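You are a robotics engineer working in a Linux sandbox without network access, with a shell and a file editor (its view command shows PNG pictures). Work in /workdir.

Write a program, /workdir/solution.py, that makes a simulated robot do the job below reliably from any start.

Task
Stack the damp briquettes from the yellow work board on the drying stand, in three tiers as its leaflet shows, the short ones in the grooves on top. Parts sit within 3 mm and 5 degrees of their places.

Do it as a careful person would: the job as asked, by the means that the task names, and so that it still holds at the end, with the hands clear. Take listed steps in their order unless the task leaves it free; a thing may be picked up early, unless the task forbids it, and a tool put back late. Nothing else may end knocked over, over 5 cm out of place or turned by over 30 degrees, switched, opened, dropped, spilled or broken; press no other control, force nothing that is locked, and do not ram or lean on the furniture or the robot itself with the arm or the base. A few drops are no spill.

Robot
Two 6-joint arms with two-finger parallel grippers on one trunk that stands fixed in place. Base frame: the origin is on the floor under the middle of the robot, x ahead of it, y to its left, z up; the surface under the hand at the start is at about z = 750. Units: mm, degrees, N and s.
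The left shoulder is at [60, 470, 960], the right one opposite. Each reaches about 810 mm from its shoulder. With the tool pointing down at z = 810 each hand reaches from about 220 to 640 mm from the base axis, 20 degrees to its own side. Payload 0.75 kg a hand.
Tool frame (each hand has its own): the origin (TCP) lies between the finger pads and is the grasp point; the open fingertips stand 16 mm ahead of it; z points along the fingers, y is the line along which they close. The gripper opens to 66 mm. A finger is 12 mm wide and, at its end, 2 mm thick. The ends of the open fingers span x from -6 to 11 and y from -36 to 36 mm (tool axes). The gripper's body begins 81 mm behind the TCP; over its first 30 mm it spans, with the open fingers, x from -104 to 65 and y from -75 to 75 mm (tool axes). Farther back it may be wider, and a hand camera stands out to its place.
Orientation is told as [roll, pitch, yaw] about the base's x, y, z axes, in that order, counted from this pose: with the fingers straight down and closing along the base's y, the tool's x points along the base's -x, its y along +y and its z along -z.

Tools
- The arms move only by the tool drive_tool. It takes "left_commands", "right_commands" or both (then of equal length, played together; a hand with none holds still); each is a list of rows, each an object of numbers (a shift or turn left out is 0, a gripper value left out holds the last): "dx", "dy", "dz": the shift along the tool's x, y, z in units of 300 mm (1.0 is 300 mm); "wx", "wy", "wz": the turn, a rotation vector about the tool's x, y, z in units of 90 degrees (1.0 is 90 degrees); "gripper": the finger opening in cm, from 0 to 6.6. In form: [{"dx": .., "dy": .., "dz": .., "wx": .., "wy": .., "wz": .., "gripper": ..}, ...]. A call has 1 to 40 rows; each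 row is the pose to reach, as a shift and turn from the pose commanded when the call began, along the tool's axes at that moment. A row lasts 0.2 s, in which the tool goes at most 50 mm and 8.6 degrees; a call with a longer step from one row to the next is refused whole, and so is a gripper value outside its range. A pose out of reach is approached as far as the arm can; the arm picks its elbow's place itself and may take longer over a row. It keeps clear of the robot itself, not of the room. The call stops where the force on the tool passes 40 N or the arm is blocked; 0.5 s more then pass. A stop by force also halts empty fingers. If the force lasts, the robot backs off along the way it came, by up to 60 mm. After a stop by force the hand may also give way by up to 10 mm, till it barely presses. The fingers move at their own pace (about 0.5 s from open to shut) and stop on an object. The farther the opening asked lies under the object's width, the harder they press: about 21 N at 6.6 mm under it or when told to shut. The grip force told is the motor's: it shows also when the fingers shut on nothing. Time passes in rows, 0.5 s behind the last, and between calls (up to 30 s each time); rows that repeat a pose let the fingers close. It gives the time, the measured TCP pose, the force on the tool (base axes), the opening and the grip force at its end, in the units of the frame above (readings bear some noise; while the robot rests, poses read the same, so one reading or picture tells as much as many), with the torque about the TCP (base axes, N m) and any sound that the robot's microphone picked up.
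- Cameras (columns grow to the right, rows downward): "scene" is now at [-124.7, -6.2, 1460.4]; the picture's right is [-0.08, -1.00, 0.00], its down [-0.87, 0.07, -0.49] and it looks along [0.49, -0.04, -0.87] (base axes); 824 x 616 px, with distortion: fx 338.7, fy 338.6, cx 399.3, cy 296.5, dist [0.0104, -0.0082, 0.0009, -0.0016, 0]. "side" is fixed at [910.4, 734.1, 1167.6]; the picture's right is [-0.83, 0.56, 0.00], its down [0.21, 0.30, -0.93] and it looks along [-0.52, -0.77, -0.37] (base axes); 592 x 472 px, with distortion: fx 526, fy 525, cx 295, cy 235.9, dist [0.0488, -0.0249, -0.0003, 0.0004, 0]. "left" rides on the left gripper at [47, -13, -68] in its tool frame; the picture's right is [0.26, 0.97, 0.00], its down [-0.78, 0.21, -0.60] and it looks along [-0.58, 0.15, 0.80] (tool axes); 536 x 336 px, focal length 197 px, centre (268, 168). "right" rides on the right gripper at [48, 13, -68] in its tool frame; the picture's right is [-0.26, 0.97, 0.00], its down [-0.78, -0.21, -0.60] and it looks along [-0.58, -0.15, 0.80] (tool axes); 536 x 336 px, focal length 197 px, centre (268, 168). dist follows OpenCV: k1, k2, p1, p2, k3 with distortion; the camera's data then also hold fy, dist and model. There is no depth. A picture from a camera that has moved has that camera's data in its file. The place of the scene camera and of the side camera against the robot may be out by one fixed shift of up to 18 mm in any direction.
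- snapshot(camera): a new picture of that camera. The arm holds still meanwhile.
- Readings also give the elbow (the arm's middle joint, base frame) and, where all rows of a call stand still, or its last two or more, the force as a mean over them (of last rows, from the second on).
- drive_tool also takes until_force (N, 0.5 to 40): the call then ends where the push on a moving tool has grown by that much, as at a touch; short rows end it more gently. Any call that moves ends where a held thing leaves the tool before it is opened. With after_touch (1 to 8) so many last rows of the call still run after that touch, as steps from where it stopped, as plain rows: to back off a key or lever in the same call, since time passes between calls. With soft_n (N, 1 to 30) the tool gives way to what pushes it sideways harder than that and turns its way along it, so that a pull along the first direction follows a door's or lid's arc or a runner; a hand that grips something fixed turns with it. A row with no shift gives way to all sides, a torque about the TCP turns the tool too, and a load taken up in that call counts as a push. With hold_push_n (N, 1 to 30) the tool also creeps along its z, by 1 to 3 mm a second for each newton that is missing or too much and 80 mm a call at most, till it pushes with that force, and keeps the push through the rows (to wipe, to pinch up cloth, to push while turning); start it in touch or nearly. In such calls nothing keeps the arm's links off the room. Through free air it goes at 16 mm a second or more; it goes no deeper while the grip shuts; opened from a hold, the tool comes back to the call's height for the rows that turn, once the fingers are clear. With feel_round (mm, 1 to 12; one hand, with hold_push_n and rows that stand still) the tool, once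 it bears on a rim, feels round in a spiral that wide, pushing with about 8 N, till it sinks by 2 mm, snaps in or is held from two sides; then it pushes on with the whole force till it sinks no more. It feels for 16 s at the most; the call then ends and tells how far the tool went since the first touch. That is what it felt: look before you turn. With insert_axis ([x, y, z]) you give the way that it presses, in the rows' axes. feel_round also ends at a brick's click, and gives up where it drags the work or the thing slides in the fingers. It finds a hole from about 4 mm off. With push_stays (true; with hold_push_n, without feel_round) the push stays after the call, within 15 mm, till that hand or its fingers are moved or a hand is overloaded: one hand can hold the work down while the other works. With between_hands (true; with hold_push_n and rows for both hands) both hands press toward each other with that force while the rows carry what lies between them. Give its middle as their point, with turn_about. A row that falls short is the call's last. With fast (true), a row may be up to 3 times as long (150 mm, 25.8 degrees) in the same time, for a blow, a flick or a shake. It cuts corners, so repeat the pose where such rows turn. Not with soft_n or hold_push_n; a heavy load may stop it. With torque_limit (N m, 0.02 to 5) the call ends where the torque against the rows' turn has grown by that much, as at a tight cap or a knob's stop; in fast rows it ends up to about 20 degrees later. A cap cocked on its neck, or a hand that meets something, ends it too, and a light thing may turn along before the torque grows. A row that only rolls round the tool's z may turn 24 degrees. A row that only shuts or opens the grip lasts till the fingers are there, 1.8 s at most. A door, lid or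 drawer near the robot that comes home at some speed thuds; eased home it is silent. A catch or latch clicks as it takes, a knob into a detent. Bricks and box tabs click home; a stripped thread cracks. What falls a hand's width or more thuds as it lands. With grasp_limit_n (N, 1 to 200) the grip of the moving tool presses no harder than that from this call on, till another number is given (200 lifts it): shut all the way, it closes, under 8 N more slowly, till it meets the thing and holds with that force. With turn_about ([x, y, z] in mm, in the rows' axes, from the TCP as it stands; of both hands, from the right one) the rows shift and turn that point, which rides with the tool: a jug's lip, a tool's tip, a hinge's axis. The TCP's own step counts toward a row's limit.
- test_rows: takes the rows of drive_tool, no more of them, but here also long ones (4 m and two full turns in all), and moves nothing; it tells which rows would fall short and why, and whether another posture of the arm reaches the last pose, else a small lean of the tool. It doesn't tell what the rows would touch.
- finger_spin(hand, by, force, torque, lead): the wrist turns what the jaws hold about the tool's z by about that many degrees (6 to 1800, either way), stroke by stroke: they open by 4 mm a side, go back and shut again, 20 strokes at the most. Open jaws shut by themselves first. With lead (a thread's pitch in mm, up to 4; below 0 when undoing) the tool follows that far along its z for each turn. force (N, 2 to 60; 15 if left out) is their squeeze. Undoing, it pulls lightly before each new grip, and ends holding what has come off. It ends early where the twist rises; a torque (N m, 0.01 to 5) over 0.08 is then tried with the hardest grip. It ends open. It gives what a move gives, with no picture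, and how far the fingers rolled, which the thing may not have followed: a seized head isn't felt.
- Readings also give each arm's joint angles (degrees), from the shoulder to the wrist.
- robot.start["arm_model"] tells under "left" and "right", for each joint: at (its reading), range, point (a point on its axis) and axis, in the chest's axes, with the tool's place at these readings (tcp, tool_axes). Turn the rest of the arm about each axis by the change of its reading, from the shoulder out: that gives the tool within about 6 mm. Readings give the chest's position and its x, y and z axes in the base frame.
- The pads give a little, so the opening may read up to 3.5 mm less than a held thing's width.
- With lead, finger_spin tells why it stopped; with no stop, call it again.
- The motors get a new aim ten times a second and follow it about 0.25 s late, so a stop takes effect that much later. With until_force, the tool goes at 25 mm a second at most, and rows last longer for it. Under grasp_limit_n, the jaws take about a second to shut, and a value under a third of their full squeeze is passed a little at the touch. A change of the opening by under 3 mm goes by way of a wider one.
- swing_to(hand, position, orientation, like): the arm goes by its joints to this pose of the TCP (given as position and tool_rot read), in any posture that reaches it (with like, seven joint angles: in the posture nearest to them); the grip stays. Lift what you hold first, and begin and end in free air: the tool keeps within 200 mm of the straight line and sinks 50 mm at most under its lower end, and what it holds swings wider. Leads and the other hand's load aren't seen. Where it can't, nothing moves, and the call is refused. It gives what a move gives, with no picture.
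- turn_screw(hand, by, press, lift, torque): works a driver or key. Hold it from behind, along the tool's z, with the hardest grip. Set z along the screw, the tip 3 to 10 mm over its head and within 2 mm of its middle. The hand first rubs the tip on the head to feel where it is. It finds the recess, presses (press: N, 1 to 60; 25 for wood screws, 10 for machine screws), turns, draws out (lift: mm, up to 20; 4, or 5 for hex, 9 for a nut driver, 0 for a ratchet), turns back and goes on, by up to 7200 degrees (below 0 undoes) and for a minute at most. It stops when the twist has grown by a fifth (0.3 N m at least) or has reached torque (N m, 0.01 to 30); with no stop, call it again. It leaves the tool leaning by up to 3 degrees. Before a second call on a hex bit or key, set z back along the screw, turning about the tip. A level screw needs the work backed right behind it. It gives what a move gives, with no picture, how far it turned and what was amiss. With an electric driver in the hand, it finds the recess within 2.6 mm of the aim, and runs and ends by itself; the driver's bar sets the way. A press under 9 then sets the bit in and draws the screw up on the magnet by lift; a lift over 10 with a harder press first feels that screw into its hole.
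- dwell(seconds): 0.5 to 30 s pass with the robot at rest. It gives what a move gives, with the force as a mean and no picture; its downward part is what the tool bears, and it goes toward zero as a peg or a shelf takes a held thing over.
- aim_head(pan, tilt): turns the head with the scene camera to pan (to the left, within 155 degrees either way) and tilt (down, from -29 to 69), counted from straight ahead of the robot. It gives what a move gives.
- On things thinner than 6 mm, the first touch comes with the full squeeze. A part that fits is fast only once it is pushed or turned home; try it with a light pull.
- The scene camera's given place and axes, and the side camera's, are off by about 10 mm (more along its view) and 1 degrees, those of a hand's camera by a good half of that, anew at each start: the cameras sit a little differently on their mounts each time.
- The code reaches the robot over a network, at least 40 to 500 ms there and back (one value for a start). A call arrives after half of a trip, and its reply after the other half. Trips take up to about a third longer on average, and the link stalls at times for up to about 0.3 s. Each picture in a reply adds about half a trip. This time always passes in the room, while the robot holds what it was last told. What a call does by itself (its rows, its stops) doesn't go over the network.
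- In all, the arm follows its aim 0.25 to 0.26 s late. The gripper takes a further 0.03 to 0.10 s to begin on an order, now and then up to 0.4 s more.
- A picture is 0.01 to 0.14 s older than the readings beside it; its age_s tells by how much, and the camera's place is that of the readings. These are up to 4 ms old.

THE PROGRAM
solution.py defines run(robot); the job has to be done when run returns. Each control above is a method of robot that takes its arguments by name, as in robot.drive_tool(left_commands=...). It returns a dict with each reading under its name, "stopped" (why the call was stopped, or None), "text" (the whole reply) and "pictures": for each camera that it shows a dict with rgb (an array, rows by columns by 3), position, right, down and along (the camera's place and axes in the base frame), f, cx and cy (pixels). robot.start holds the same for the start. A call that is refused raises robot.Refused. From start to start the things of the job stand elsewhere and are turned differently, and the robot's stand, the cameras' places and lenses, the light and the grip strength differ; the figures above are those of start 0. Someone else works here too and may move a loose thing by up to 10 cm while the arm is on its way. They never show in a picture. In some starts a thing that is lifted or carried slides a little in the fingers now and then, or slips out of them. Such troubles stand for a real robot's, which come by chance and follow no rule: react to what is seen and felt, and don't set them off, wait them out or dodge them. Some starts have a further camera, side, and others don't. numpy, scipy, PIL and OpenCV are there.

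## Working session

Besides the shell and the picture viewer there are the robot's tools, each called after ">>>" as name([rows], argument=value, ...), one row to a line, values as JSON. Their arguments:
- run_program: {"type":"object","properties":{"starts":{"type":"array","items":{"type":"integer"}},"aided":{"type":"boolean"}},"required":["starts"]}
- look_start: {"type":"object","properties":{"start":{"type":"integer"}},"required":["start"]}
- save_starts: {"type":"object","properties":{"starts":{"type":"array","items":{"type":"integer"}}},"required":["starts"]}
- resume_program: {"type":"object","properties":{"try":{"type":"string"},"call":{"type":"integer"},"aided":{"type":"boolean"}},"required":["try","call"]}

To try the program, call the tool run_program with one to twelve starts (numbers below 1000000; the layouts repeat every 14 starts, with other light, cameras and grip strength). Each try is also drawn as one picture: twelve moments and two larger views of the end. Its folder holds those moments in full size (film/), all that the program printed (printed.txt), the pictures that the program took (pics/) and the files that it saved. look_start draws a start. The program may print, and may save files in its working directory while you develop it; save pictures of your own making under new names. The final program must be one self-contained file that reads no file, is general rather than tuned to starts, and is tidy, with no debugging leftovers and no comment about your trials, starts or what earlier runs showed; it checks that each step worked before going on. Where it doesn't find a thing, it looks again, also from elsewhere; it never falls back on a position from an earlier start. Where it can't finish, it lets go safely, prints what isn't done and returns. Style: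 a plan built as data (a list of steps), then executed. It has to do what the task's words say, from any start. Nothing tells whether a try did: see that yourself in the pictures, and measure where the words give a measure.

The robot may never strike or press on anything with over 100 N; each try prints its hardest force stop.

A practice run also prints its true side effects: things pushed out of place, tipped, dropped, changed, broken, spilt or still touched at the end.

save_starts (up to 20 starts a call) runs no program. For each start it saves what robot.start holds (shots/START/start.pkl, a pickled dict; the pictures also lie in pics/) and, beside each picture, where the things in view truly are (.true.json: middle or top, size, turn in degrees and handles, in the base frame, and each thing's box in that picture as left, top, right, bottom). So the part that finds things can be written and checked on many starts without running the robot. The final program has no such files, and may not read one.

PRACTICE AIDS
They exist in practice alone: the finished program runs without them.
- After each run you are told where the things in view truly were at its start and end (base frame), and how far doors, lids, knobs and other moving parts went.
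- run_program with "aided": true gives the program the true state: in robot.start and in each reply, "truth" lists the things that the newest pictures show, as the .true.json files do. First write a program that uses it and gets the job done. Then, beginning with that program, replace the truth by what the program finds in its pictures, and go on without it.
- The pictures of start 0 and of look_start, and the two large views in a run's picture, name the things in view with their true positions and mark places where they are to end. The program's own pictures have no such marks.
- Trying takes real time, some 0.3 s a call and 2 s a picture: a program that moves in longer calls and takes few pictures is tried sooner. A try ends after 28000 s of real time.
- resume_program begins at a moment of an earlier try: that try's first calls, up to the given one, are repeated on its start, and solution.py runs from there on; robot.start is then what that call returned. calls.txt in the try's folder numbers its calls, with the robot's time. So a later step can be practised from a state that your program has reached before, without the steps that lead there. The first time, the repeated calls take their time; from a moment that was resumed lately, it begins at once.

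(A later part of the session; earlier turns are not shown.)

```bash
cd /workdir && cat src/f_plan.py
```

```text
# ---------------------------------------------------------------- ways to hold a part

# The tool's pose in the part's frame and the fingers' widths, shut and open. Only a firm grip will do for stacking.
Grip = namedtuple("Grip", "pose width opening cost firm", defaults=[True])
PITCHES, ROLLS = range(-60, 61, 15), (0, -12, 12)
RELEASE_ROOM = 8.0                                 # how far the fingers open to let go
GRAZE = {BOARD: 2.2, TABLE: 2.2, RAIL: 2, LONG: 6, SHORT: 6}     # a finger may be aimed so far into these: they or it give


def grip_pose(point, axes, ahead):
    """The tool with the middle line of its fingers through a point, which lies so far ahead of the TCP."""
    return pose(point, axes @ DOWN) @ pose((-3.8, 0, -ahead))


def side_grips(shifts, cost=0.0):
    """Grips round a briquette. The shallower ones let the hand lean farther sideways, and so reach farther."""
    styles = [(roll, ahead, opening, extra + abs(roll) / 20)
              for roll in ROLLS for ahead, opening, extra in ((5, 48, 0), (9, 45, 1), (13, 42, 4))]
    styles += [(roll, 15, 42, 12) for roll in (-7, 7)]
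    return [Grip(grip_pose(X * shift, turn(X, roll) @ turn(Y, pitch), ahead), 2 * RADIUS, opening,
                 cost + (pitch / 50) ** 2 + (shift / 17) ** 2 + extra, ahead < 15)
            for shift in shifts for pitch in PITCHES for roll, ahead, opening, extra in styles]


def end_grips():
    """Grips on the two ends of a short briquette."""
    return [Grip(grip_pose(0 * X, turn(X, roll) @ turn(Z, 90), 6), 52, OPEN, 0) for roll in ROLLS]


def beam_grips():
    """Grips on a rail's beam: flat on a tooth, or, to reach farther, leaning on two edges in a notch."""
    flat = [Grip(grip_pose((shift, 0, 52), turn(Y, pitch), ahead), 14, opening, (pitch / 50) ** 2 + (shift / 35) ** 2 + extra)
            for shift in (-NOTCH_PITCH, 0, NOTCH_PITCH) for pitch in PITCHES
            for ahead, opening, extra in ((3, 32, 0), (7, 23, 4))]
    return flat + [Grip(grip_pose((shift, 0, 51), turn(X, roll) @ turn(Y, pitch), 2), 17.5, 40, 4 + (pitch / 50) ** 2, False)
                   for shift in (-NOTCH_PITCH / 2, NOTCH_PITCH / 2) for pitch in PITCHES[1:-1] for roll in (-36, 36)]


def leg_grips():
    """Grips on a rail's leg from under the beam. With these a rail can be turned about its length."""
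    return [Grip(grip_pose((PEG_AT, -np.sign(lean) * 3, 20), turn(X, lean) @ turn(Z, spin), 6), 26, 42, 8, False)
            for lean in (-135, -115, -90, -55, -45, 45, 55, 90, 115, 135) for spin in (-90, 90)]


GRIPS = {LONG: side_grips((-30, -15, 0, 15, 30)),
         SHORT: end_grips() + side_grips((0,), 3),
         RAIL: beam_grips() + leg_grips()}

# A briquette has twelve flat sides and must come to rest on one, so these turns leave it as it is. The first two, a rail.
TURNS = np.array([turned(Z, flip) @ turned(X, roll) for roll in (0, -30, 30, -60, 60) for flip in (0, 180)])

# ---------------------------------------------------------------- keeping clear of things

FINGER_POINTS = np.vstack([np.linspace(s.corners[:4], s.corners[4:], 5).reshape(-1, 3) for s in FINGERS[1].solids[:2]]
                          + [[(x, y, z) for x in (-25, 22) for y in (10, 34) for z in (-55, -75)]])
HAND_BALLS = np.array([(x, y, -96, 19) for x in (-16, 16) for y in (-58, -29, 0, 29, 58)]
                      + [(-83, 0, -108, 29), (-50, 0, -112, 25), (52, 0, -75, 26), (0, 0, -135, 36), (0, 0, -180, 42)])


def finger_points(tools, openings):
    points = FINGER_POINTS + Y * np.asarray(openings)[..., None, None] / 2
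    return apply(tools, np.concatenate([points, points * (1, -1, 1)], -2))


def arm_balls(arm, joints):
    """Middles and radii of balls that cover the gripper's body and the arm, for each posture."""
    shoulder, elbow, wrist, _, _, tool = arm.calibration.links(joints)
    limbs = [np.linspace(a[:, :3, 3], b[:, :3, 3], 9, axis=1)[:, 1:] for a, b in ((shoulder, elbow), (elbow, wrist))]
    return np.concatenate([apply(tool, HAND_BALLS[:, :3]), *limbs], 1), np.r_[HAND_BALLS[:, 3], np.full(16, 36)]


def least_gaps(points, bodies, radii=0.0):
    """For each row of points, the least gap."""
    radii = np.broadcast_to(radii, points.shape[:2]).ravel()
    return gaps(points.reshape(-1, 3), bodies, radii, enough=25.0).reshape(points.shape[:2]).min(1)


def room_below(part, bodies):
    """How far a part could sink before it meets something."""
    drops, others = np.arange(400), [b for b in bodies if b is not part]
    return drops[np.argmax(least_gaps(apply(shifted(part.pose, -np.outer(drops, Z)), part.shape.probes), others) < 0)]


def strain(arm, joints):
    """How awkward postures are: endless beyond the joints' ranges."""
    _, _, elbow, roll, pitch, spin = np.moveaxis(joints, -1, 0)
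    spare = arm.linkage.spare(joints)
    cost = (np.maximum(58 - elbow, 0) / 18) ** 2 + (np.maximum(35 - pitch, 0) / 12) ** 2
    cost += (np.maximum(8 - spare, 0) / 4) ** 2 + (roll / 70) ** 2 + (spin / 150) ** 2
    return np.where((spare > 1) & (elbow > STRAIGHTEST + 3) & (pitch > 14) & (np.abs(roll) < 110), cost, np.inf)


def squint(arm, tools):
    """How poorly the hand's camera looks down on the work from these poses."""
    return (np.maximum(np.degrees(np.arccos(-(tools @ arm.mount)[:, 2, 2])) - 40, 0) / 12) ** 2


def wariness(arm, tools):
    """How much these poses resemble those that led to trouble."""
    scale = np.array([40, 40, 40, 30, 30, 30])
    return sum(3 * np.exp(-((step_between(T, tools) / scale) ** 2).sum(-1)) for T in arm.mishaps if len(tools))


def crowding(arm, tools, openings, bodies):
    """How cramped it is to come to each pose along the fingers. These may graze the ground or a loose part."""
    count, tools = len(tools), (tools[:, None] @ pose(np.outer([0, -12, -30, -60], Z))).reshape(-1, 4, 4)
    middles, radii = arm_balls(arm, arm.calibration.solve(tools))
    gap = least_gaps(middles, bodies, radii).reshape(count, -1).min(1)
    cost = np.where(gap > 4, np.maximum(14 - gap, 0) / 5, np.inf)
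    points = finger_points(tools, np.repeat(openings, 4)).reshape(count, -1, 3)
    leasts = [-GRAZE.get(b.shape, -1) if b.place is None else 1 for b in bodies]
    for least in sorted(set(leasts)):
        left = np.isfinite(cost)
        gap = least_gaps(points[left], [b for b, its in zip(bodies, leasts) if its == least])
        cost[left] += np.where(gap > least, 0.6 * np.maximum(4 - gap, 0), np.inf)
    return cost


def detours(arm, goal):
    """Pairs of postures to go by on the way to the goal: first straight above both ends, then anywhere near them."""
    def raised(joints, height):
        return arm.calibration.solve(shifted(arm.calibration.forward(joints), height * Z)) if height else joints

    for up, down in sorted(itertools.product((0, 30, 60, 100, 150, 210), repeat=2), key=sum):
        yield raised(arm.joints, up), raised(goal, down)
    rng = np.random.default_rng(0)
    for share in np.linspace(0.3, 1, 200):
        aside = rng.normal((0, -15, 0, 0, 10, 0), (15, 10, 10, 0, 10, 0), (2, 6)) * share * rng.integers(2, size=(2, 1))
        yield np.array([arm.joints, goal]) + aside


def route(arm, goal, bodies, opening, margin=14.0):
    """Postures that lead clear of everything to the goal posture, as low as may be."""
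    best, best_lack = None, 6.0
    for first, second in detours(arm, goal):
        corners = np.array([arm.joints, first, second, goal])
        spare = arm.linkage.spare(corners)
        if corners[1:3, 4].min() < 10 or corners[1:3, 2].min() < STRAIGHTEST - 2 or spare.min() < min(3, *spare[::3]):
            continue
        path = arm.linkage.divide(corners, 18, 6)
        tools = arm.calibration.forward(path)
        points = finger_points(tools, opening)
        if arm.held is not None:
            points = np.concatenate([points, apply(tools @ arm.in_hand, arm.held.shape.probes)], 1)
        middles, radii = arm_balls(arm, path)
        gap = np.minimum(least_gaps(points, bodies), least_gaps(middles, bodies, radii))
        gone = np.r_[0, np.linalg.norm(np.diff(points, axis=0), axis=-1).max(1).cumsum()]
        lack = (np.minimum(margin, np.minimum(gap[0] + gone / 8, gap[-1] + (gone[-1] - gone) / 8)) - gap).max()
        if lack < 1.5:
            return corners[1:]
        if lack < best_lack:
            best, best_lack = corners[1:], lack
    if best is None:
        raise Trouble(f"the {arm.name} arm has no free way")
    return best


# ---------------------------------------------------------------- choosing part, hand, grip and stopovers

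Hold = namedtuple("Hold", "arm grip turn target")     # the tool is at the target's pose @ turn @ grip.pose
STOPOVER_COST = 4.0


class Options:
    """What it costs to have each hand, with each grip and turn, at each of some resting poses."""

    def __init__(self, targets, ways, bodies, most_roll):
        self.targets, self.ways, self.bodies = targets, ways, bodies
        self.grips = TURNS[:2 + 4 * int(most_roll / 25)] @ np.array([grip.pose for _, grip in ways])[:, None]
        self.openings = np.array([grip.opening for _, grip in ways])
        own = np.zeros(self.grips.shape[:2]) + np.array([grip.cost / 2 for _, grip in ways])[:, None]
        if most_roll:
            roll = np.degrees(np.arctan2(self.grips[..., 1, 2], -self.grips[..., 2, 2]))
            lowest = finger_points(self.grips, self.openings[:, None])[..., 2].min(-1)
            own += np.where((np.abs(roll) < most_roll) & (lowest > -RADIUS - GRAZE[BOARD]), (roll / 25) ** 2, np.inf)
        self.cost = np.tile(own, (len(targets), 1, 1))
        self.cost[np.outer([t.place is not None for t in targets], [not grip.firm for _, grip in ways]) > 0] = np.inf
        for arm in {arm for arm, _ in ways}:
            its = np.isfinite(own) & self.ways_of(arm)
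            for cost, target in zip(self.cost, targets):
                tools = target.pose @ self.grips[its]
                awkward = strain(arm, arm.calibration.solve(tools))
                cost[its] += wariness(arm, tools) + (awkward if target.place is None else 2 * awkward + squint(arm, tools))
        self.known, self.best = np.zeros(self.cost.shape, bool), self.cost.min(2)

    def ways_of(self, arm):
        return np.array([[a is arm] for a, _ in self.ways])

    def hold(self, target, way):
        return Hold(*self.ways[way], TURNS[self.cost[target, way].argmin()], self.targets[target])

    def confirm(self, target, way):
        """Whether the cost of a way is final. If not, add what it costs to get the hand in, also for the next best."""
        arm, body, cost, known = self.ways[way][0], self.targets[target], self.cost[target], self.known[target]
        if known[way, cost[way].argmin()]:
            return True
        rank = np.where(self.ways_of(arm) & ~known, cost, np.inf)
        rank[way] -= 1000
        some = np.unravel_index(np.argsort(rank, axis=None)[:min(30, np.isfinite(rank).sum())], rank.shape)
        cost[some] += crowding(arm, body.pose @ self.grips[some], self.openings[some[0]],
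                               [b for b in self.bodies if b is not body])
        known[some], self.best[target] = True, cost.min(1)
        return False


def cheapest_chain(sources, spots, places):
    """The holds of the cheapest way from a source to a place, with up to two stopovers, and its cost."""
    for _ in range(2000):
        to_go, onward = [places.best.min(0)], []
        for _ in range(2 if spots.targets else 0):
            onward.append((spots.best + to_go[-1]).min(1) + STOPOVER_COST)
            to_go.append(np.minimum(to_go[-1], (spots.best + onward[-1][:, None]).min(0)))
        totals = sources.best + to_go[-1]
        if not np.isfinite(totals.min()):
            break
        source, way = np.unravel_index(totals.argmin(), totals.shape)
        chain = [(sources, source, way)]
        for level in reversed(range(len(onward))):
            if to_go[level + 1][way] < to_go[level][way]:
                spot = (spots.best[:, way] + onward[level]).argmin()
                chain.append((spots, spot, way))
                way = (spots.best[spot] + to_go[level]).argmin()
                chain.append((spots, spot, way))
        chain.append((places, places.best[:, way].argmin(), way))
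        if all(options.confirm(target, way) for options, target, way in chain[-1:] + chain[:-1]):
            return [options.hold(target, way) for options, target, way in chain], totals.min()
    return None, np.inf


def free_spots(world, shape, bodies, lying=False):
    """Poses on the board where a part may be set down for a while."""
    x, y = BOARD_HALF - (25, 45)
    grid = np.mgrid[-x:x:9j, -y:y:15j, 0:1].reshape(3, -1).T
    stances = [pose(RADIUS * Z)] if shape is not RAIL else [ON_FEET, ON_SIDE] if lying else [ON_FEET]
    stances = [turned(Z, angle) @ T for T in stances for angle in range(0, 360 if T is ON_SIDE else 180, 30)]
    poses = (world.board.pose @ pose(grid)[:, None] @ np.array(stances)).reshape(-1, 4, 4)
    if shape is RAIL:
        poses = poses[world.over_board(apply(poses, shape.hull.corners), -8).all(1)]
    others = [b for b in bodies if b.shape not in (BOARD, TABLE)]
    poses = poses[least_gaps(apply(poses, shape.probes[::3]), others) > 20]
    return [Body(shape, T) for T in poses]


def plan_transfer(world, arms, parts, targets, bodies):
    """The holds by which one of these parts gets to one of these targets, or None. A held part starts from the hand."""
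    shape, holder = parts[0].shape, next((arm for arm in arms if arm.held is parts[0]), None)
    ways, rolls = [(arm, grip) for arm in arms for grip in GRIPS[shape]], shape is not RAIL
    if holder is not None:
        firm = holder.grip_used.firm or (holder.grip_used.firm is not None and holder.width < 14.5)
        ways.append((holder, Grip(inverse(holder.in_hand), holder.width, holder.width + RELEASE_ROOM, 0, firm)))
    sources = Options(parts, ways, bodies, 55 * rolls)
    if holder is not None:
        sources.best[0] = np.r_[np.full(len(ways) - 1, np.inf), 0]
        sources.known[:] = True
    bodies = [b for b in bodies if len(parts) > 1 or b is not parts[0]]
    ends = Options(targets, ways, bodies, 35 * rolls)
    chain, cost = cheapest_chain(sources, Options([], ways, bodies, 0), ends)
    if cost > STOPOVER_COST + 3:
        spots = free_spots(world, shape, bodies, lying=not all(map(upright, parts)))
        chain, cost = cheapest_chain(sources, Options(spots, ways, bodies, 33 * rolls), ends)
    return chain
```

```bash
cd /workdir && cat src/g_job.py
```

```text
# ---------------------------------------------------------------- the plan (places in the stand's frame)

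Step = namedtuple("Step", "name shape places")


def tier(k):
    return [pose((x * NOTCH_PITCH, 0, FIRST_TIER + k * TIER + RADIUS), turn(Z, 90)) for x in (-1.5, -0.5, 0.5, 1.5)]


def rails(k):
    return [pose((0, y * RAIL_GAP, FIRST_TIER + k * TIER)) for y in (-0.5, 0.5)]


def grooves(*numbers):
    rise = 4 * RADIUS - np.sqrt(3) * NOTCH_PITCH / 2        # a short one rests on its neighbours' steepest upper sides
    return [shifted(tier(2)[k], (NOTCH_PITCH / 2, 0, rise)) for k in numbers]


PLAN = [Step("first tier", LONG, tier(0)),
        Step("first pair of rails", RAIL, rails(0)),
        Step("second tier", LONG, tier(1)),
        Step("second pair of rails", RAIL, rails(1)),
        Step("third tier", LONG, tier(2)),
        Step("middle groove", SHORT, grooves(1)),
        Step("outer grooves", SHORT, grooves(0, 2))]

# ---------------------------------------------------------------- carrying it out

PARKING = {"left": pose((260, 620, 1080), DOWN), "right": pose((240, -620, 1100), DOWN)}
HEAD = dict(pan=5, tilt=54)
PATIENCE = 11                                               # transfers in a row that may go without a part more stacked
SQUEEZE = {LONG: 16, SHORT: 16, RAIL: 200}                  # N; the damp ones are held gently
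ROUGH = np.array([1.2, 1.2, 1.5, 2.0, 2.0, 1.5])            # tolerances: mm along x, y, z and degrees about them
FINE = np.array([0.5, 0.5, 0.9, 0.8, 0.8, 0.4])
CLEARANCE = {LONG: 2.3, SHORT: 3.3, RAIL: 1.0}              # parts are lined up this high, clear of what is below
SEATED = {LONG: (2.4, 3.5, 4), SHORT: (2.8, 4.5, 4), RAIL: (4, 4, 4)}     # the misfit that a stacked part may show
DISTURBED = (3.6, 4.5, 5)                                                 # and the misfit at which it is laid anew later


def misfit(part, place):
    """How far a part is from a place: mm sideways, mm in height and degrees. It may lie either way round."""
    off = inverse(place) @ part.pose
    cosine = abs(off[0, 0]) if part.shape is not RAIL else min(abs(off[0, 0]), off[2, 2])
    return np.array([size(off[:2, 3]), abs(off[2, 3]), np.degrees(np.arccos(min(cosine, 1)))])


def level_of(part):
    """The height of a briquette's middle or of a rail's beam."""
    return part.at[2] + TIER * (part.shape is RAIL)


class Job:
    def __init__(self, robot):
        self.robot, self.world, self.eye, self.carried = robot, None, None, None
        self.arms = [Arm(robot, name) for name in PARKING]

    # ------------------------------------------------------------ looking

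    def scene_view(self):
        view = View(self.robot.snapshot(camera="scene")["pictures"]["scene"])
        view.pose = view.pose if self.eye is None else self.eye
        return view

    def survey(self):
        for arm in self.arms:
            self.park(arm)
        self.world.survey(self.scene_view(), held=[arm.held for arm in self.arms])

    def look(self, arm, spans, view=None):
        """Fit what is near the hand to a picture of its camera, which also tells where the hand truly is."""
        view = view or arm.snapshot()
        if not (self.match(arm, view, spans, 1) or self.match(arm, view, (30, 10, 4), 4)):
            raise Trouble(f"the {arm.name} hand's picture does not show what was expected")
        if arm.held is not None and (arm.grain is None or arm.grain.has_moved(view)):
            self.find_in_hand(arm, view)
        return view

    def match(self, arm, view, spans, leeway):
        """Tells whether the picture shows, on the whole, what is expected. Only then is it believed."""
        world, tool, fingers = self.world, arm.tool, arm.fingers()
        near = [p for p in world.parts if size(p.at - tool[:3, 3]) < 240 and p is not arm.held]
        wanted = [world.stand, world.board] + world.give_slack(near)
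        before, view.pose, world.board.slack = [body.pose for body in wanted], tool @ arm.mount, FLAT / 4
        step, doubt = fit(view, world.bodies + fingers, wanted, arm.calibration.tool_doubt(arm.joints) * leeway, tool,
                          fingers + [p for p in world.parts if p is arm.held], spans)
        world.board.slack = None
        matched = sum((body.support - 0.6) * body.seen for body in wanted if body not in world.loose()) > -6
        for body, T in zip(wanted, before):
            if not matched or body.support < 0.5:
                body.pose = T
        if matched:
            arm.calibration.correct(arm.joints, step, doubt)
        if arm.held is not None:
            arm.held.pose = arm.tool @ arm.in_hand
        return matched

    def find_in_hand(self, arm, view):
        """See how the held part sits between the fingers. If it has shifted there, seek it farther afield."""
        part, bodies, firm = arm.held, self.world.bodies + arm.fingers(), arm.grip_used.firm
        start, (closing, tcp) = part.pose, inverse(arm.in_hand)[:3, 1::2].T
        view.pose, part.pivot = arm.tool @ arm.mount, pose(tcp * (part.shape is RAIL))
        part.slack = np.r_[2.5 - 2.1 * np.abs(closing), (0.8 if firm else 3) + 2.2 * np.abs(closing)]
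        part.slack[3] *= 1 if part.shape is RAIL else 0.001
        fit(view, bodies, [part], spans=(10, 5, 4))
        if part.support < 0.7:
            moves = [np.zeros(6)] + [np.r_[way * mm, 0 * X] for way in (np.cross(closing, Z), Z) for mm in (-12, -6, 6, 12)]
            if abs(closing[0]) < 0.5:
                moves += [np.r_[0 * X, closing * degrees] for degrees in (-30, -20, -10, 10, 20, 30)]
            if part.shape is RAIL and not firm:
                moves += [np.r_[0 * X, X * degrees] for degrees in (-36, -24, -12, 12, 24, 36)]
            rivals = [Body(part.shape, start @ part.pivot @ step_pose(move) @ inverse(part.pivot)) for move in moves]
            for rival in rivals:
                rival.pivot, rival.slack = part.pivot, part.slack * (1.5 if firm else 2.5)
            choose(view, bodies, part, rivals, (20, 10, 5, 4), lead=8)
        least_support, least_seen = (0.55, 42) if part.shape is SHORT else (0.45, 12)
        clear = part.support > least_support and part.seen > least_seen
        if not clear:
            part.pose = start
        arm.in_hand = inverse(arm.tool) @ part.pose
        arm.grain = Grain(view, part, arm.fingers()) if clear and part.shape is SHORT else None

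    @staticmethod
    def in_doubt(arm):
        """Whether it is unclear how the part sits in the hand. Over the stack, a short one hardly has an outline."""
        part = arm.held
        return arm.grain is None if part.shape is SHORT else (part.support - 0.45) * part.seen < -3

    def identify(self, arm, view, part):
        """Make sure from close by whether a briquette is long or short, or whether a rail stands or lies."""
        rivals = [Body(RAIL, T) for T in part.twins] if part.shape is RAIL else [
            Body(shape, part.pose @ pose(X * mm)) for shape in (LONG, SHORT) for mm in (-15.5, 15.5)]
        if rivals:
            choose(view, self.world.bodies + arm.fingers(), part, self.world.give_slack(rivals), (22, 8, 4), lead=5)

    def search(self, shape):
        """Look over the work area with the hands' cameras till a loose part of this shape is found."""
        world = self.world
        doubtful = [p.at for p in world.loose() if shape is not RAIL and world.missing(p.shape) < 0]
        grid = [(x, y, 0) for y in (0, 230, -230, -420) for x in (60, 230, -110)]
        for point in doubtful + list(apply(world.board.pose, grid)):
            arm = min(self.arms, key=lambda a: size(a.linkage.shoulder - point))
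            try:
                self.clear_way_for(arm)
                self.go(arm, self.viewpoint(arm, point, 190), OPEN)
                view = self.look(arm, (14, 6, 4))
            except Trouble:
                continue
            for part in [p for p in world.loose() if p.shape is not RAIL and p.seen > 30]:
                self.identify(arm, view, part)
            if not world.loose(shape):
                world.add_new(view, arm.fingers())
            if world.loose(shape):
                return
        raise Trouble(f"no further {shape.name} is to be seen")

    def viewpoint(self, arm, point, distance):
        """An easy posture in which the hand's camera sees a point."""
        aside = unit(np.cross(Z, arm.linkage.shoulder - point))
        leans, yaws = np.arange(0, 50, 5), np.arange(-90, 91, 30)
        tools = pose(point) @ turned(aside, leans)[:, None] @ turned(Z, yaws) @ pose(distance * Z, DOWN)
        joints = arm.calibration.solve(tools)
        cost = strain(arm, joints) + (leans[:, None] / 25) ** 2
        return joints.reshape(-1, 6)[cost.argmin()]

    def calibrate(self, arm):
        """Find the camera on the hand by the fingers' outline, and the hand in the world by the stand."""
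        world, good = self.world, 0
        for distance, opening in ((190, OPEN), (120, 36), (240, 50), (160, OPEN), (200, 36), (140, 50)):
            self.go(arm, self.viewpoint(arm, world.stand.at, distance), opening)
            view, fingers = arm.snapshot(), arm.fingers()
            fit(view, fingers, fingers, np.diag([5, 5, 5, 0.4, 0.4, 0.4]) ** 2 / (1 + 3 * good), spans=(45, 14, 6, 4))
            if sum(finger.support for finger in fingers) < 1.35:
                continue
            arm.mount = inverse(arm.tool) @ view.pose
            if not good:
                arm.calibration = Calibration(arm.linkage)
                view.pose, doubt = arm.tool @ arm.mount, arm.calibration.tool_doubt(arm.joints)
                arm.calibration.correct(arm.joints, align(view, world.bodies + arm.fingers(), doubt, arm.tool), doubt)
            matched = self.match(arm, view, (14, 6, 4), 1)
            good = good + 1 if matched and world.stand.seen > 100 and world.stand.support > 0.7 else 0
            if good == 2:
                return self.park(arm)
        raise Trouble(f"the {arm.name} hand's camera does not find the stand")

    # ------------------------------------------------------------ moving

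    def go(self, arm, joints, opening=None):
        obstacles = [b for b in self.world.bodies if b is not arm.held]
        arm.travel(route(arm, joints, obstacles, max(arm.width, opening or 0)), opening)

    def park(self, arm):
        joints = arm.linkage.solve(PARKING[arm.name])
        if np.abs(arm.joints - joints).max() > 5:
            self.go(arm, joints)

    def clear_way_for(self, arm):
        for other in self.arms:
            if other is not arm:
                self.park(other)

    def get_ready(self):
        for arm in self.arms:
            here = arm.linkage.forward(arm.joints)
            above = shifted(here, Z * max(PARKING[arm.name][2, 3] - here[2, 3], 0))
            arm.travel([arm.linkage.solve(T, 30) for T in (above, PARKING[arm.name])], OPEN)
            arm.take_aim()
        self.robot.aim_head(**HEAD)
        view = self.scene_view()
        self.world, self.eye = World(view), view.pose
        for arm in self.arms:
            self.calibrate(arm)

    def take(self, hold):
        """Look at a part from above, close in, grip it, lift it and see how it sits in the hand."""
        arm, grip, part = hold.arm, hold.grip, hold.target
        shape, stance = part.shape, upright(part)

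        def tool(back):
            return part.pose @ hold.turn @ grip.pose @ pose(-back * Z)

        self.clear_way_for(arm)
        self.go(arm, arm.calibration.solve(tool(75)), grip.opening)
        for back, spans in ((34, (22, 8, 4)), (3, (10, 5, 4))):
            view = self.look(arm, spans)
            if back > 30:
                self.identify(arm, view, part)
            if part.support < 0.55:
                self.world.parts.remove(part)
                self.world.mirages.append(part.at)
            if part.support < 0.55 or part.shape is not shape or upright(part) != stance:
                raise Trouble(f"the {shape.name} is not where it seemed to be")
            arm.glide(tool(back))
        arm.settle(tool(0), ROUGH)
        arm.grip(0, SQUEEZE[shape])
        if abs(arm.width - grip.width + 1) > (4 if grip.firm else 7):
            arm.grip(grip.opening)
            arm.glide(tool(60))
            raise Trouble(f"the fingers did not close properly on the {shape.name}")
        arm.held, arm.in_hand, arm.grip_used, arm.grain = part, inverse(grip.pose), grip, None
        self.carried, part.twins = part, []
        arm.glide(shifted(arm.tool, 30 * Z))
        self.look(arm, (14, 6, 4))

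    def put(self, hold):
        """Bring the held part over its target, line it up by eye, lower it, let go and see how it sits."""
        arm, part, target = hold.arm, hold.arm.held, hold.target
        on_pegs = part.shape is RAIL and target.place is not None
        last, tolerance = 19.0 if on_pegs else CLEARANCE[part.shape], ROUGH if target.place is None else FINE

        def tool(above):
            return shifted(target.pose, above * Z) @ hold.turn @ inverse(arm.in_hand)

        def look(spans):
            self.look(arm, spans)
            if target.place is not None and self.in_doubt(arm):
                arm.grip_used = arm.grip_used._replace(firm=None)
                raise Slid(f"it is not clear how the {part.shape.name} sits in the hand")

        self.go(arm, arm.calibration.solve(tool(last + 28)))
        look((12, 5, 4))
        arm.glide(tool(last + 4))
        for _ in range(6):
            arm.settle(tool(last), tolerance)
            look((6, 4))
            if (np.abs(step_between(arm.tool, tool(last))) > 2 * tolerance).any():
                continue
            if not on_pegs:
                break
            arm.glide(tool(-3), pace=6, free=False)
            self.look(arm, (10, 5, 4))
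            if (misfit(part, target.pose) < (2.5, 2.5, 2)).all():
                break
            arm.glide(tool(last + 4), free=False)
        else:
            raise Trouble(f"the {part.shape.name} could not be brought home")
        self.release(arm)
        self.look(arm, (10, 5, 4))
        if target.place is not None:
            if part.support < 0.5 or (misfit(part, target.pose) > SEATED[part.shape]).any():
                raise Trouble(f"the {part.shape.name} does not sit in its place")
            part.place = target.place
            part.pose = target.pose if on_pegs else part.pose

    def release(self, arm):
        part, arm.held, self.carried = arm.held, None, None
        part.pose = part.pose if part.shape is RAIL else shifted(levelled(part.pose), -CLEARANCE[part.shape] * Z)
        arm.grip(arm.width + RELEASE_ROOM)
        arm.glide(arm.tool @ pose(-40 * Z))

    # ------------------------------------------------------------ the steps

    def open_places(self, step):
        places = [Body(step.shape, self.world.stand.pose @ place, place) for place in step.places]
        return [p for p in places if not any(part.place is p.place for part in self.world.parts)]

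    def plan(self, parts, targets, bodies=None):
        return plan_transfer(self.world, self.arms, parts, targets, bodies or self.world.bodies)

    def carry(self, chain, targets):
        """Do the first stage of a chain. Where to put the part is decided anew once it is seen in the hand."""
        if chain is not None and self.carried is None:
            self.attempt(self.take, chain[0])
            chain = self.plan([self.carried], targets)
        if chain is None:
            raise Trouble(f"no hand can bring the {targets[0].shape.name} there")
        self.attempt(self.put, chain[1])

    @staticmethod
    def attempt(action, hold):
        """Take or put. If that fails, the same hold is less likely to be chosen again."""
        try:
            action(hold)
        except Trouble as trouble:
            if not isinstance(trouble, Slid):
                hold.arm.mishaps.append(hold.target.pose @ hold.turn @ hold.grip.pose)
            raise

    def make_room(self, parts, places):
        """Set aside a loose part that is in the way of those that are wanted."""
        world = self.world
        chain = self.plan(parts, places, [b for b in world.bodies if b not in world.loose()])
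        if chain is None:
            raise Trouble(f"no hand reaches a {parts[0].shape.name}")

        def hindrance(body):
            return sum(min(crowding(h.arm, (h.target.pose @ h.turn @ h.grip.pose)[None], [h.grip.opening], [body])[0], 50)
                       + max(22 - gaps(apply(h.target.pose, h.target.shape.probes), [body]).min(), 0) for h in chain)

        blocker = max((p for p in world.loose() if p is not chain[0].target), key=hindrance, default=None)
        spots = [s for s in free_spots(world, blocker.shape, world.bodies)[::5] if not hindrance(s)] if blocker else []
        if not spots:
            raise Trouble(f"there is no room to handle a {parts[0].shape.name}")
        self.carry(self.plan([blocker], spots), spots)

    def transfer(self, step):
        """Bring one part to a place of the step, or at least nearer to that."""
        world, targets = self.world, self.open_places(step)
        astray = [self.carried] if self.carried else sorted(filter(world.on_stand, world.loose()), key=level_of)[-1:]
        if astray and astray[0].shape is not step.shape:
            targets = free_spots(world, astray[0].shape, world.bodies)
        elif not world.loose(step.shape):
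            self.search(step.shape)
        parts = astray or world.loose(step.shape)
        chain = self.plan(parts, targets)
        if chain is None and not astray:
            self.make_room(parts, targets)
        else:
            self.carry(chain, targets)

    def inspect(self):
        """An uncovered briquette that was seen out of its place loses that, and so do the short ones on it."""
        stacked = [p for p in self.world.parts if p.place is not None]
        top = max((level_of(p) for p in stacked if p.shape is not SHORT), default=0)
        for part in [p for p in stacked if p.shape is not RAIL and level_of(p) > top - 10 and p.seen > 25]:
            if part.place is not None and (misfit(part, self.world.stand.pose @ part.place) > DISTURBED).any():
                print(f"a {part.shape.name} has been pushed out of its place")
                for other in stacked:
                    if other is part or (size(other.at - part.at) < 45 and other.at[2] > part.at[2] + 10):
                        other.place = None

    def note_loss(self):
        """If the carried part has left the hand, it is expected straight below on the stand, or sought anew."""
        part, world = self.carried, self.world
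        if part is not None and all(arm.held is None for arm in self.arms):
            part.pose, self.carried = shifted(part.pose, -room_below(part, world.bodies) * Z), None
            if not world.on_stand(part):
                world.parts.remove(part)

    def to_do(self):
        return [step for step in PLAN if self.world is None or self.open_places(step)]

    def stack(self):
        """Work on the first step with an open place, till there is none. Give up when that gets nowhere."""
        most, idle = 0, 0
        while steps := self.to_do():
            try:
                if self.carried is None or idle % 3 == 2:
                    self.survey()
                self.transfer(steps[0])
            except (Trouble, self.robot.Refused) as trouble:
                print(f"{steps[0].name}: {trouble}")
                self.note_loss()
            self.inspect()
            stacked = len(self.world.parts) - len(self.world.loose())
            most, idle = max(most, stacked), 0 if stacked > most else idle + 1
            if idle > PATIENCE:
                raise Trouble(f"the {steps[0].name} makes no headway")

    def set_down(self, arm):
        """Put the held part on a free spot of the board, or else on whatever is straight below it."""
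        for _ in range(3):
            with contextlib.suppress(Trouble):
                if arm.held is not None:
                    spots = free_spots(self.world, arm.held.shape, self.world.bodies)
                    self.carry(self.plan([arm.held], spots), spots)
        if arm.held is not None:
            arm.glide(shifted(arm.tool, (3 - room_below(arm.held, self.world.bodies)) * Z), free=False)
            self.release(arm)

    def finish(self):
        """Set down what is still held, and take the hands away."""
        for arm in self.arms if self.world else ():
            for action in (self.set_down, self.park):
                try:
                    action(arm)
                except (Trouble, self.robot.Refused) as trouble:
                    print(trouble)


def run(robot):
    job = Job(robot)
    try:
        job.get_ready()
        job.stack()
    except Exception as trouble:
        print(f"Stopped: {trouble}.")
    job.finish()
    left = ", ".join(step.name for step in job.to_do())
    print(f"Not done: {left}." if left else "All briquettes are stacked.")
```

```bash
cd /workdir && cat src/d_arm.py src/c2_search.py
```

```text
# ---------------------------------------------------------------- an arm's kinematics, and the errors of its readings

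STRAIGHTEST = 16.0     # the elbow stays bent by at least this much
JOINT_AXES = np.array([Z, Y, Y, Z, Y, Z])


class Linkage:
    """Waist, shoulder, elbow and a three-joint wrist. With all joints at zero the arm would point straight up."""

    def __init__(self, start, hand):
        model = start["arm_model"][hand]
        real = [i for i, axis in enumerate(model["axis"]) if any(axis)]
        chest = pose(start["chest position"], np.array(start["chest axes"], float).T)
        _, self.shoulder, elbow, _, wrist, _ = apply(chest, np.array(model["point"])[real])
        tool = chest @ pose(model["tcp"], np.array(model["tool_axes"]).T)
        self.upper, self.fore, self.hand = size(elbow - self.shoulder), size(wrist - elbow), size(tool[:3, 3] - wrist)
        zeros = (self.solve(tool) - np.array(model["at"])[real]) * JOINT_AXES[:, 1]
        self.low, self.high = np.array(model["range"])[real].T + zeros

    def links(self, joints):
        """The pose of the far end of each link. The last one is the tool's."""
        T, links = pose(self.shoulder), []
        for k, length in enumerate((0, self.upper, self.fore, 0, 0, self.hand)):
            T = T @ turned(JOINT_AXES[k], joints[..., k]) @ pose(length * Z)
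            links.append(T)
        return links

    def forward(self, joints):
        return self.links(joints)[-1]

    def solve(self, T, straightest=0.0):
        """The joints for a pose of the tool. Where that is too far, the wrist stops short of it."""
        x, y, z = np.moveaxis(T[..., :3, 3] - self.hand * T[..., :3, 2] - self.shoulder, -1, 0)
        cosine = (x * x + y * y + z * z - self.upper ** 2 - self.fore ** 2) / (2 * self.upper * self.fore)
        waist, elbow = np.arctan2(y, x), np.arccos(np.clip(cosine, -1, np.cos(np.radians(straightest))))
        shoulder = (np.arctan2(np.hypot(x, y), z)
                    - np.arctan2(self.fore * np.sin(elbow), self.upper + self.fore * np.cos(elbow)))
        M = turn(Y, -np.degrees(shoulder + elbow)) @ turn(Z, -np.degrees(waist)) @ T[..., :3, :3]
        wrist = (np.arctan2(M[..., 1, 2], M[..., 0, 2]), np.arccos(np.clip(M[..., 2, 2], -1, 1)),
                 np.arctan2(M[..., 2, 1], -M[..., 2, 0]))
        return np.degrees(np.stack([waist, shoulder, elbow, *wrist], -1))

    def spare(self, joints):
        """How far the joint nearest to an end of its range is from that end."""
        return np.minimum(joints - self.low, self.high - joints).min(-1)

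    @staticmethod
    def loads(joints):
        """How hard gravity turns each joint, as a share of the most that it could."""
        _, shoulder, elbow, roll, pitch, _ = np.moveaxis(np.radians(joints), -1, 0)
        out, up = np.sin(shoulder + elbow), np.cos(shoulder + elbow)
        return np.stack([0 * out, (np.sin(shoulder) + out) / 2, out, -out * np.sin(roll) * np.sin(pitch),
                         out * np.cos(roll) * np.cos(pitch) + up * np.sin(pitch), 0 * out], -1)

    def divide(self, corners, mm, degrees):
        """Postures from the first to the last of these, in steps of the tool no longer than that."""
        path = [corners[0]]
        for a, b in zip(corners[:-1], corners[1:]):
            tools = self.forward(np.linspace(a, b, 9))
            steps = np.linalg.norm(step_between(tools[:-1], tools[1:]).reshape(-1, 2, 3), axis=-1)
            path += list(np.linspace(a, b, 2 + int(8 * (steps / (mm, degrees)).max()))[1:])


class Calibration:
    """Where the tool truly is in the world for given joint readings, learnt from pictures by a Kalman filter."""

    SPREAD = np.array([0.7, 0.7, 0.5, 1.6, 1.8, 2.6,       # the joints' zeros
                       0.0, 0.3, 0.9, 1.1, 1.0, 0.0,       # how far they give under load
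                       15., 15., 6.0, 0.5, 0.5, 1.0,       # the robot against the world frame, about MIDDLE
                       0.8, 0.8, 0.8, 0.3, 0.3, 0.3,       # the tool against the wrist
                       0.9, 0.9, 0.9, 0.2, 0.2, 0.2])      # the rest, which holds only nearby
    MIDDLE = pose((400, 0, BOARD_TOP))

    def __init__(self, linkage):
        self.linkage, self.errors, self.doubt = linkage, np.zeros(30), np.diag(self.SPREAD ** 2)

    def split(self, errors):
        zeros, give, base, hand, rest = np.split(errors, 5, -1)
        return zeros, give, self.MIDDLE @ step_pose(base) @ inverse(self.MIDDLE), step_pose(hand + rest)

    def links(self, joints, errors=None):
        zeros, give, base, hand = self.split(self.errors if errors is None else errors)
        links = [base @ T for T in self.linkage.links(joints + zeros + give * self.linkage.loads(joints))]
        return links[:-1] + [links[-1] @ hand]

    def forward(self, joints, errors=None):
        return self.links(joints, errors)[-1]

    def solve(self, T):
        zeros, give, base, hand = self.split(self.errors)
        bent = self.linkage.solve(inverse(base) @ T @ inverse(hand), STRAIGHTEST + zeros[2] + give[2]) - zeros
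        return bent - give * self.linkage.loads(bent - give * self.linkage.loads(bent))

    def rates(self, joints):
        """How the tool steps along its own axes for a unit of each error."""
        nudged = self.forward(joints, self.errors + np.eye(30) * 1e-3)
        return step_of(inverse(self.forward(joints)) @ nudged).T / 1e-3

    def tool_doubt(self, joints):
        rates = self.rates(joints)
        return rates @ self.doubt @ rates.T

    def correct(self, joints, step, doubt_left):
        """Take in that the tool was seen that step away from where it was believed to be."""
        before = self.tool_doubt(joints)
        gain = self.doubt @ self.rates(joints).T @ inverse(before)
        self.errors = self.errors + gain @ step
        self.doubt = self.doubt - gain @ (before - doubt_left) @ gain.T

    def age(self, mm):
        """The tool has gone so far, and what held nearby fades."""
        keep = np.r_[np.ones(24), np.full(6, np.exp(-mm / 300))]
        fresh = 1 - keep ** 2 + np.r_[np.zeros(24), np.full(6, 0.05)]
        self.errors, self.doubt = self.errors * keep, self.doubt * np.outer(keep, keep) + np.diag(fresh * self.SPREAD ** 2)


# ---------------------------------------------------------------- driving an arm

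ROW_KEYS, ROW_UNITS = ("dx", "dy", "dz", "wx", "wy", "wz"), np.array([300, 300, 300, 90, 90, 90])
OPEN = 66.0
# A joint's reading less its aim, after turning forward and after turning back: unloaded, and the rise at full load.
LAGS = np.array([[-0.15, -0.25, -0.3, -0.15, -0.2, -0.15], [0.15, -0.1, 0.25, 0.15, 0.2, 0.15]])
SAGS = np.array([[0, 0.8, 0.4, 0.5, 0.25, 0], [0, 2.7, 0.6, 0.5, 0.25, 0]])
LAG_SPREAD = np.array([0.3, 0.8, 0.7, 0.6, 0.6, 0.5])



class Arm:
    """One arm, with its camera and what it holds. Friction is met by aiming each joint past its goal."""

    def __init__(self, robot, name):
        self.robot, self.name = robot, name
        self.linkage = Linkage(robot.start, name)
        self.calibration = Calibration(self.linkage)
        self.lags = LAGS.copy()
        self.held = self.in_hand = self.grip_used = self.grain = self.joints = None
        self.mishaps = []     # poses of the tool that led to trouble
        self.read(robot.start)
        self.aim = self.linkage.forward(self.joints)
        self.mount = inverse(self.aim) @ View(robot.start["pictures"][name]).pose

    @property
    def tool(self):
        return self.calibration.forward(self.joints)

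    def fingers(self):
        return [Body(FINGERS[side], self.tool @ pose(Y * side * self.width / 2)) for side in (-1, 1)]

    def read(self, reply):
        axes = Rotation.from_euler("xyz", reply[self.name + "_tool_rot"], degrees=True).as_matrix() @ DOWN
        reading = pose(reply[self.name + "_position"], axes)
        if self.joints is not None:
            step = step_between(self.linkage.forward(self.joints), reading)
            self.calibration.age(size(step[:3]) + 3 * size(step[3:]))
        self.joints, self.width = self.linkage.solve(reading), reply[self.name + "_gripper_width"]
        if self.held is not None:
            self.held.pose = self.tool @ self.in_hand
            if self.width < 5:
                self.held = None

    def send(self, aims, opening=None, **options):
        """Run through these poses, given as the robot would read them. Tells why it was stopped, if it was."""
        rows = [dict(zip(ROW_KEYS, map(float, step / ROW_UNITS))) for step in step_of(inverse(self.aim) @ aims)]
        if opening is not None:
            rows[0]["gripper"] = min(opening, OPEN) / 10
        reply = self.robot.drive_tool(**{self.name + "_commands": rows}, **options)
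        self.aim = aims[-1]
        self.read(reply)
        return reply["stopped"]

    def aim_for(self, joints, sense=0):
        """What to aim at so that the joints come to rest there, turning forward (1), back (-1) or left at ease (0)."""
        forward, back = self.lags + SAGS * self.linkage.loads(joints)
        return joints - (forward + back) / 2 - sense * (forward - back) / 2

    def take_aim(self):
        """Make the pose that the robot commands known again. Only for free air."""
        aim = self.linkage.forward(self.aim_for(self.joints))
        angles = Rotation.from_matrix(aim[:3, :3] @ DOWN).as_euler("xyz", degrees=True)
        with contextlib.suppress(self.robot.Refused):
            self.read(self.robot.swing_to(hand=self.name, position=aim[:3, 3].tolist(), orientation=angles.tolist()))
            self.aim = aim

    def follow(self, aims, opening=None, **options):
        """Run through these aims for the joints. After a stop, rise clear and give up."""
        aims, held = self.linkage.divide([self.linkage.solve(self.aim), *aims], 48, 8.3)[1:], self.held
        for part in np.array_split(aims, 1 + len(aims) // 21):
            stopped = self.send(self.linkage.forward(part), opening, **options)
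            stopped = stopped or (self.held is not held and "its fingers are empty")
            if stopped:
                self.aim = self.linkage.forward(self.joints)
                self.send(shifted(self.aim, np.outer([25, 50], Z)))
                self.take_aim()
                raise Trouble(f"the {self.name} arm was stopped: {stopped}")

    def drive(self, path, opening=None, free=True):
        """Lead the joints through these postures. In free air, learn how far they lag behind their aims."""
        path = np.clip(path, self.linkage.low + 1, self.linkage.high - 1)
        steps = np.diff([self.joints, *path], axis=0)
        if np.abs(steps).max() > 45:
            raise Trouble(f"the {self.name} wrist would flip over")
        sense, aims = np.zeros(6), []
        for joints, step in zip(path, steps):
            sense = np.where(np.abs(step) > 0.01, np.sign(step), sense)
            aims.append(self.aim_for(joints, sense))
        self.follow(aims + aims[-1:], opening)
        if np.abs(self.joints - path[-1]).max() > 5:
            self.take_aim()
            raise Trouble(f"the {self.name} arm did not get where it was sent")
        if free:
            surprise = (self.joints - path[-1]) * np.abs(sense)
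            self.lags += surprise * np.where([sense > 0, sense < 0], 0.35, 0.1)
            self.lags = self.lags.clip(LAGS - LAG_SPREAD, LAGS + LAG_SPREAD)

    def travel(self, corners, opening=None):
        """Go through these postures, easing off at the end."""
        path = self.linkage.divide([self.joints, *corners], 42, 7.5)
        self.drive([*path[1:-1], *(path[-1] + (path[-2] - path[-1]) * share for share in (0.35, 0.08, 0))], opening)

    def glide(self, T, pace=10.0, free=True):
        """Go to a pose in a straight line, pace mm a row."""
        here = self.tool
        step = step_of(inverse(here) @ T)
        rows = 1 + int(max(size(step[:3]), 3 * size(step[3:])) / pace)
        shares = np.r_[np.arange(1, rows), rows - 0.25, rows] / rows
        self.drive(self.calibration.solve(here @ step_pose(np.outer(shares, step))), free=free)

    def settle(self, T, tolerance, tries=3):
        """Trim the pose till it is within the tolerance of T, sparing the joints with most friction."""
        for _ in range(tries):
            miss = step_between(self.tool, T) / tolerance
            if np.abs(miss).max() <= 1:
                return
            ease = np.array([1.0, 0.4, 0.4, 1.0, 1.0, 1.0])
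            nudged = self.calibration.forward(self.joints + np.diag(ease) * 1e-3)
            rates = (step_between(self.tool, nudged) / 1e-3 / tolerance).T
            change = ease * np.linalg.solve(rates.T @ rates + 0.5 * np.eye(6), rates.T @ miss)
            self.drive([self.joints + np.where(np.abs(change) > 0.025, change, 0)])

    def grip(self, opening, force=200):
        """Move the fingers, with the joints left at ease."""
        self.follow([self.aim_for(self.joints)] * (3 if opening else 6), opening, grasp_limit_n=force)

    def snapshot(self):
        view = View(self.robot.snapshot(camera=self.name)["pictures"][self.name])
        view.pose = self.tool @ self.mount
        return view


# ---------------------------------------------------------------- searching a picture for shapes

Find = namedtuple("Find", "score fill crowd shape pose")


def window(image, low, shape):
    """A part of an image, filled up with zeros where it sticks out."""
    move = np.float32([[1, 0, -low[0]], [0, 1, -low[1]]])
    return cv2.warpAffine(image, move, (int(shape[1]), int(shape[0])), flags=cv2.INTER_NEAREST)


def blank(view, image, body, grow=1):
    """Count the pixels of a body as unknown."""
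    patch, low = view.outline(body.shape, body.pose)
    image[window(cv2.dilate(patch, None, iterations=grow), -low, image.shape) > 0] = 0


class Template:
    """The outline of a shape at a pose, to be slid over the picture by up to reach mm."""

    def __init__(self, view, shape, place, reach):
        self.view, self.shape, self.pose = view, shape, place
        self.middle = apply(place, shape.corners.mean(0))
        steps = view.project(self.middle + np.array([0 * X, X, Y]))
        steps = steps[1:] - steps[0]
        self.slide = np.ceil(reach * np.abs(steps).max(0)).astype(int).clip(1, 150)
        self.pixel_area = (size(self.middle - view.pose[:3, 3]) / view.f[0]) ** 2
        inside, self.low = view.outline(shape, place)
        self.inside = inside.astype(np.float32)
        self.rim = cv2.dilate(self.inside, None, iterations=2) - self.inside

    def best(self, image):
        height, width = self.inside.shape
        area = window(image, self.low - self.slide, (height, width) + 2 * self.slide[::-1])
        _, score, _, (column, row) = cv2.minMaxLoc(cv2.matchTemplate(area, self.inside - self.rim, cv2.TM_CCORR))
        under = area[row:row + height, column:column + width]
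        fill, crowd = ((under * part).sum() / (part.sum() + 1) for part in (self.inside, self.rim))
        pixel = self.view.project(self.middle) + (column, row) - self.slide
        moved = self.view.onto(pixel[None], self.middle[2])[0] - self.middle
        return Find(score * self.pixel_area, fill, crowd, self.shape, shifted(self.pose, moved))


def search(view, image, guesses, reach, least_fill):
    """Explain what the image marks by shapes near the guesses (shape, pose), the best match first."""
    templates = [Template(view, shape, place, reach) for shape, place in guesses]
    found, before = [], -1
    while templates and len(found) > before:
        before, scores = len(found), np.array([t.best(image).score for t in templates])
        while scores.max() > 0:
            k = scores.argmax()
            find = templates[k].best(image)
            if find.score < scores[k] - 1e-3:
                scores[k] = find.score
            elif find.fill < least_fill or find.crowd > 0:
                scores[k] = 0
            else:
                found.append(Template(view, find.shape, find.pose, 8).best(image))
                blank(view, image, found[-1])
    return found


def blob_middles(view, image, height):
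    """The middles of the patches that the image marks, at that height, the largest first."""
    marked = cv2.morphologyEx((image > 0).astype(np.uint8), cv2.MORPH_CLOSE, np.ones((9, 9), np.uint8))
    _, _, stats, middles = cv2.connectedComponentsWithStats(cv2.erode(marked, None))
    order = 1 + np.argsort(-stats[1:, cv2.CC_STAT_AREA])
    return view.onto(middles[order], height)


def find_one(view, image, shape, height, headings, near, within):
    """The best match of a large flat-standing shape to one of the largest marked patches near a point."""
    finds, lift = [], shape.corners.mean(0)
    for middle in [m for m in blob_middles(view, image, height + lift[2]) if size(m[:2] - near[:2]) < within][:3]:
        places = [pose(middle - turn(Z, a) @ lift, turn(Z, a)) for a in headings]
        find = max((Template(view, shape, p, 60).best(image) for p in places), key=lambda f: f.score)
        for spread in (6, 2):
            places = [find.pose @ turned(Z, a) for a in np.linspace(-spread, spread, 5)]
            find = max((Template(view, shape, p, 20).best(image) for p in places), key=lambda f: f.score)
        finds.append(find)
    return max(finds, key=lambda f: f.score, default=None)


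class Grain:
    """The mottled surface of a held briquette. It stays put in the hand's pictures unless the briquette slides."""

    REACH = 14

    def __init__(self, view, part, fingers):
        patch, low = view.outline(part.shape, part.pose)
        mask = cv2.erode(patch, np.ones((15, 15), np.uint8)).astype(np.float32)
        mask = window(mask, -low, view.rgb.shape)
        for body in fingers:
            blank(view, mask, body, grow=6)
        self.low, self.mask = low, window(mask, low, patch.shape)
        self.pattern = window(self.of(view), low, patch.shape)

    @staticmethod
    def of(view):
        light = np.log(view.rgb.sum(-1) + 30)
        return (cv2.GaussianBlur(light, (0, 0), 1) - cv2.GaussianBlur(light, (0, 0), 3)).clip(-0.04, 0.04)

    def has_moved(self, view):
        area = window(self.of(view), self.low - self.REACH, np.add(self.mask.shape, 2 * self.REACH))
        match = np.nan_to_num(cv2.matchTemplate(area, self.pattern, cv2.TM_CCORR_NORMED, mask=self.mask))
        return size(np.subtract(cv2.minMaxLoc(match)[3], self.REACH)) > 2.5
```

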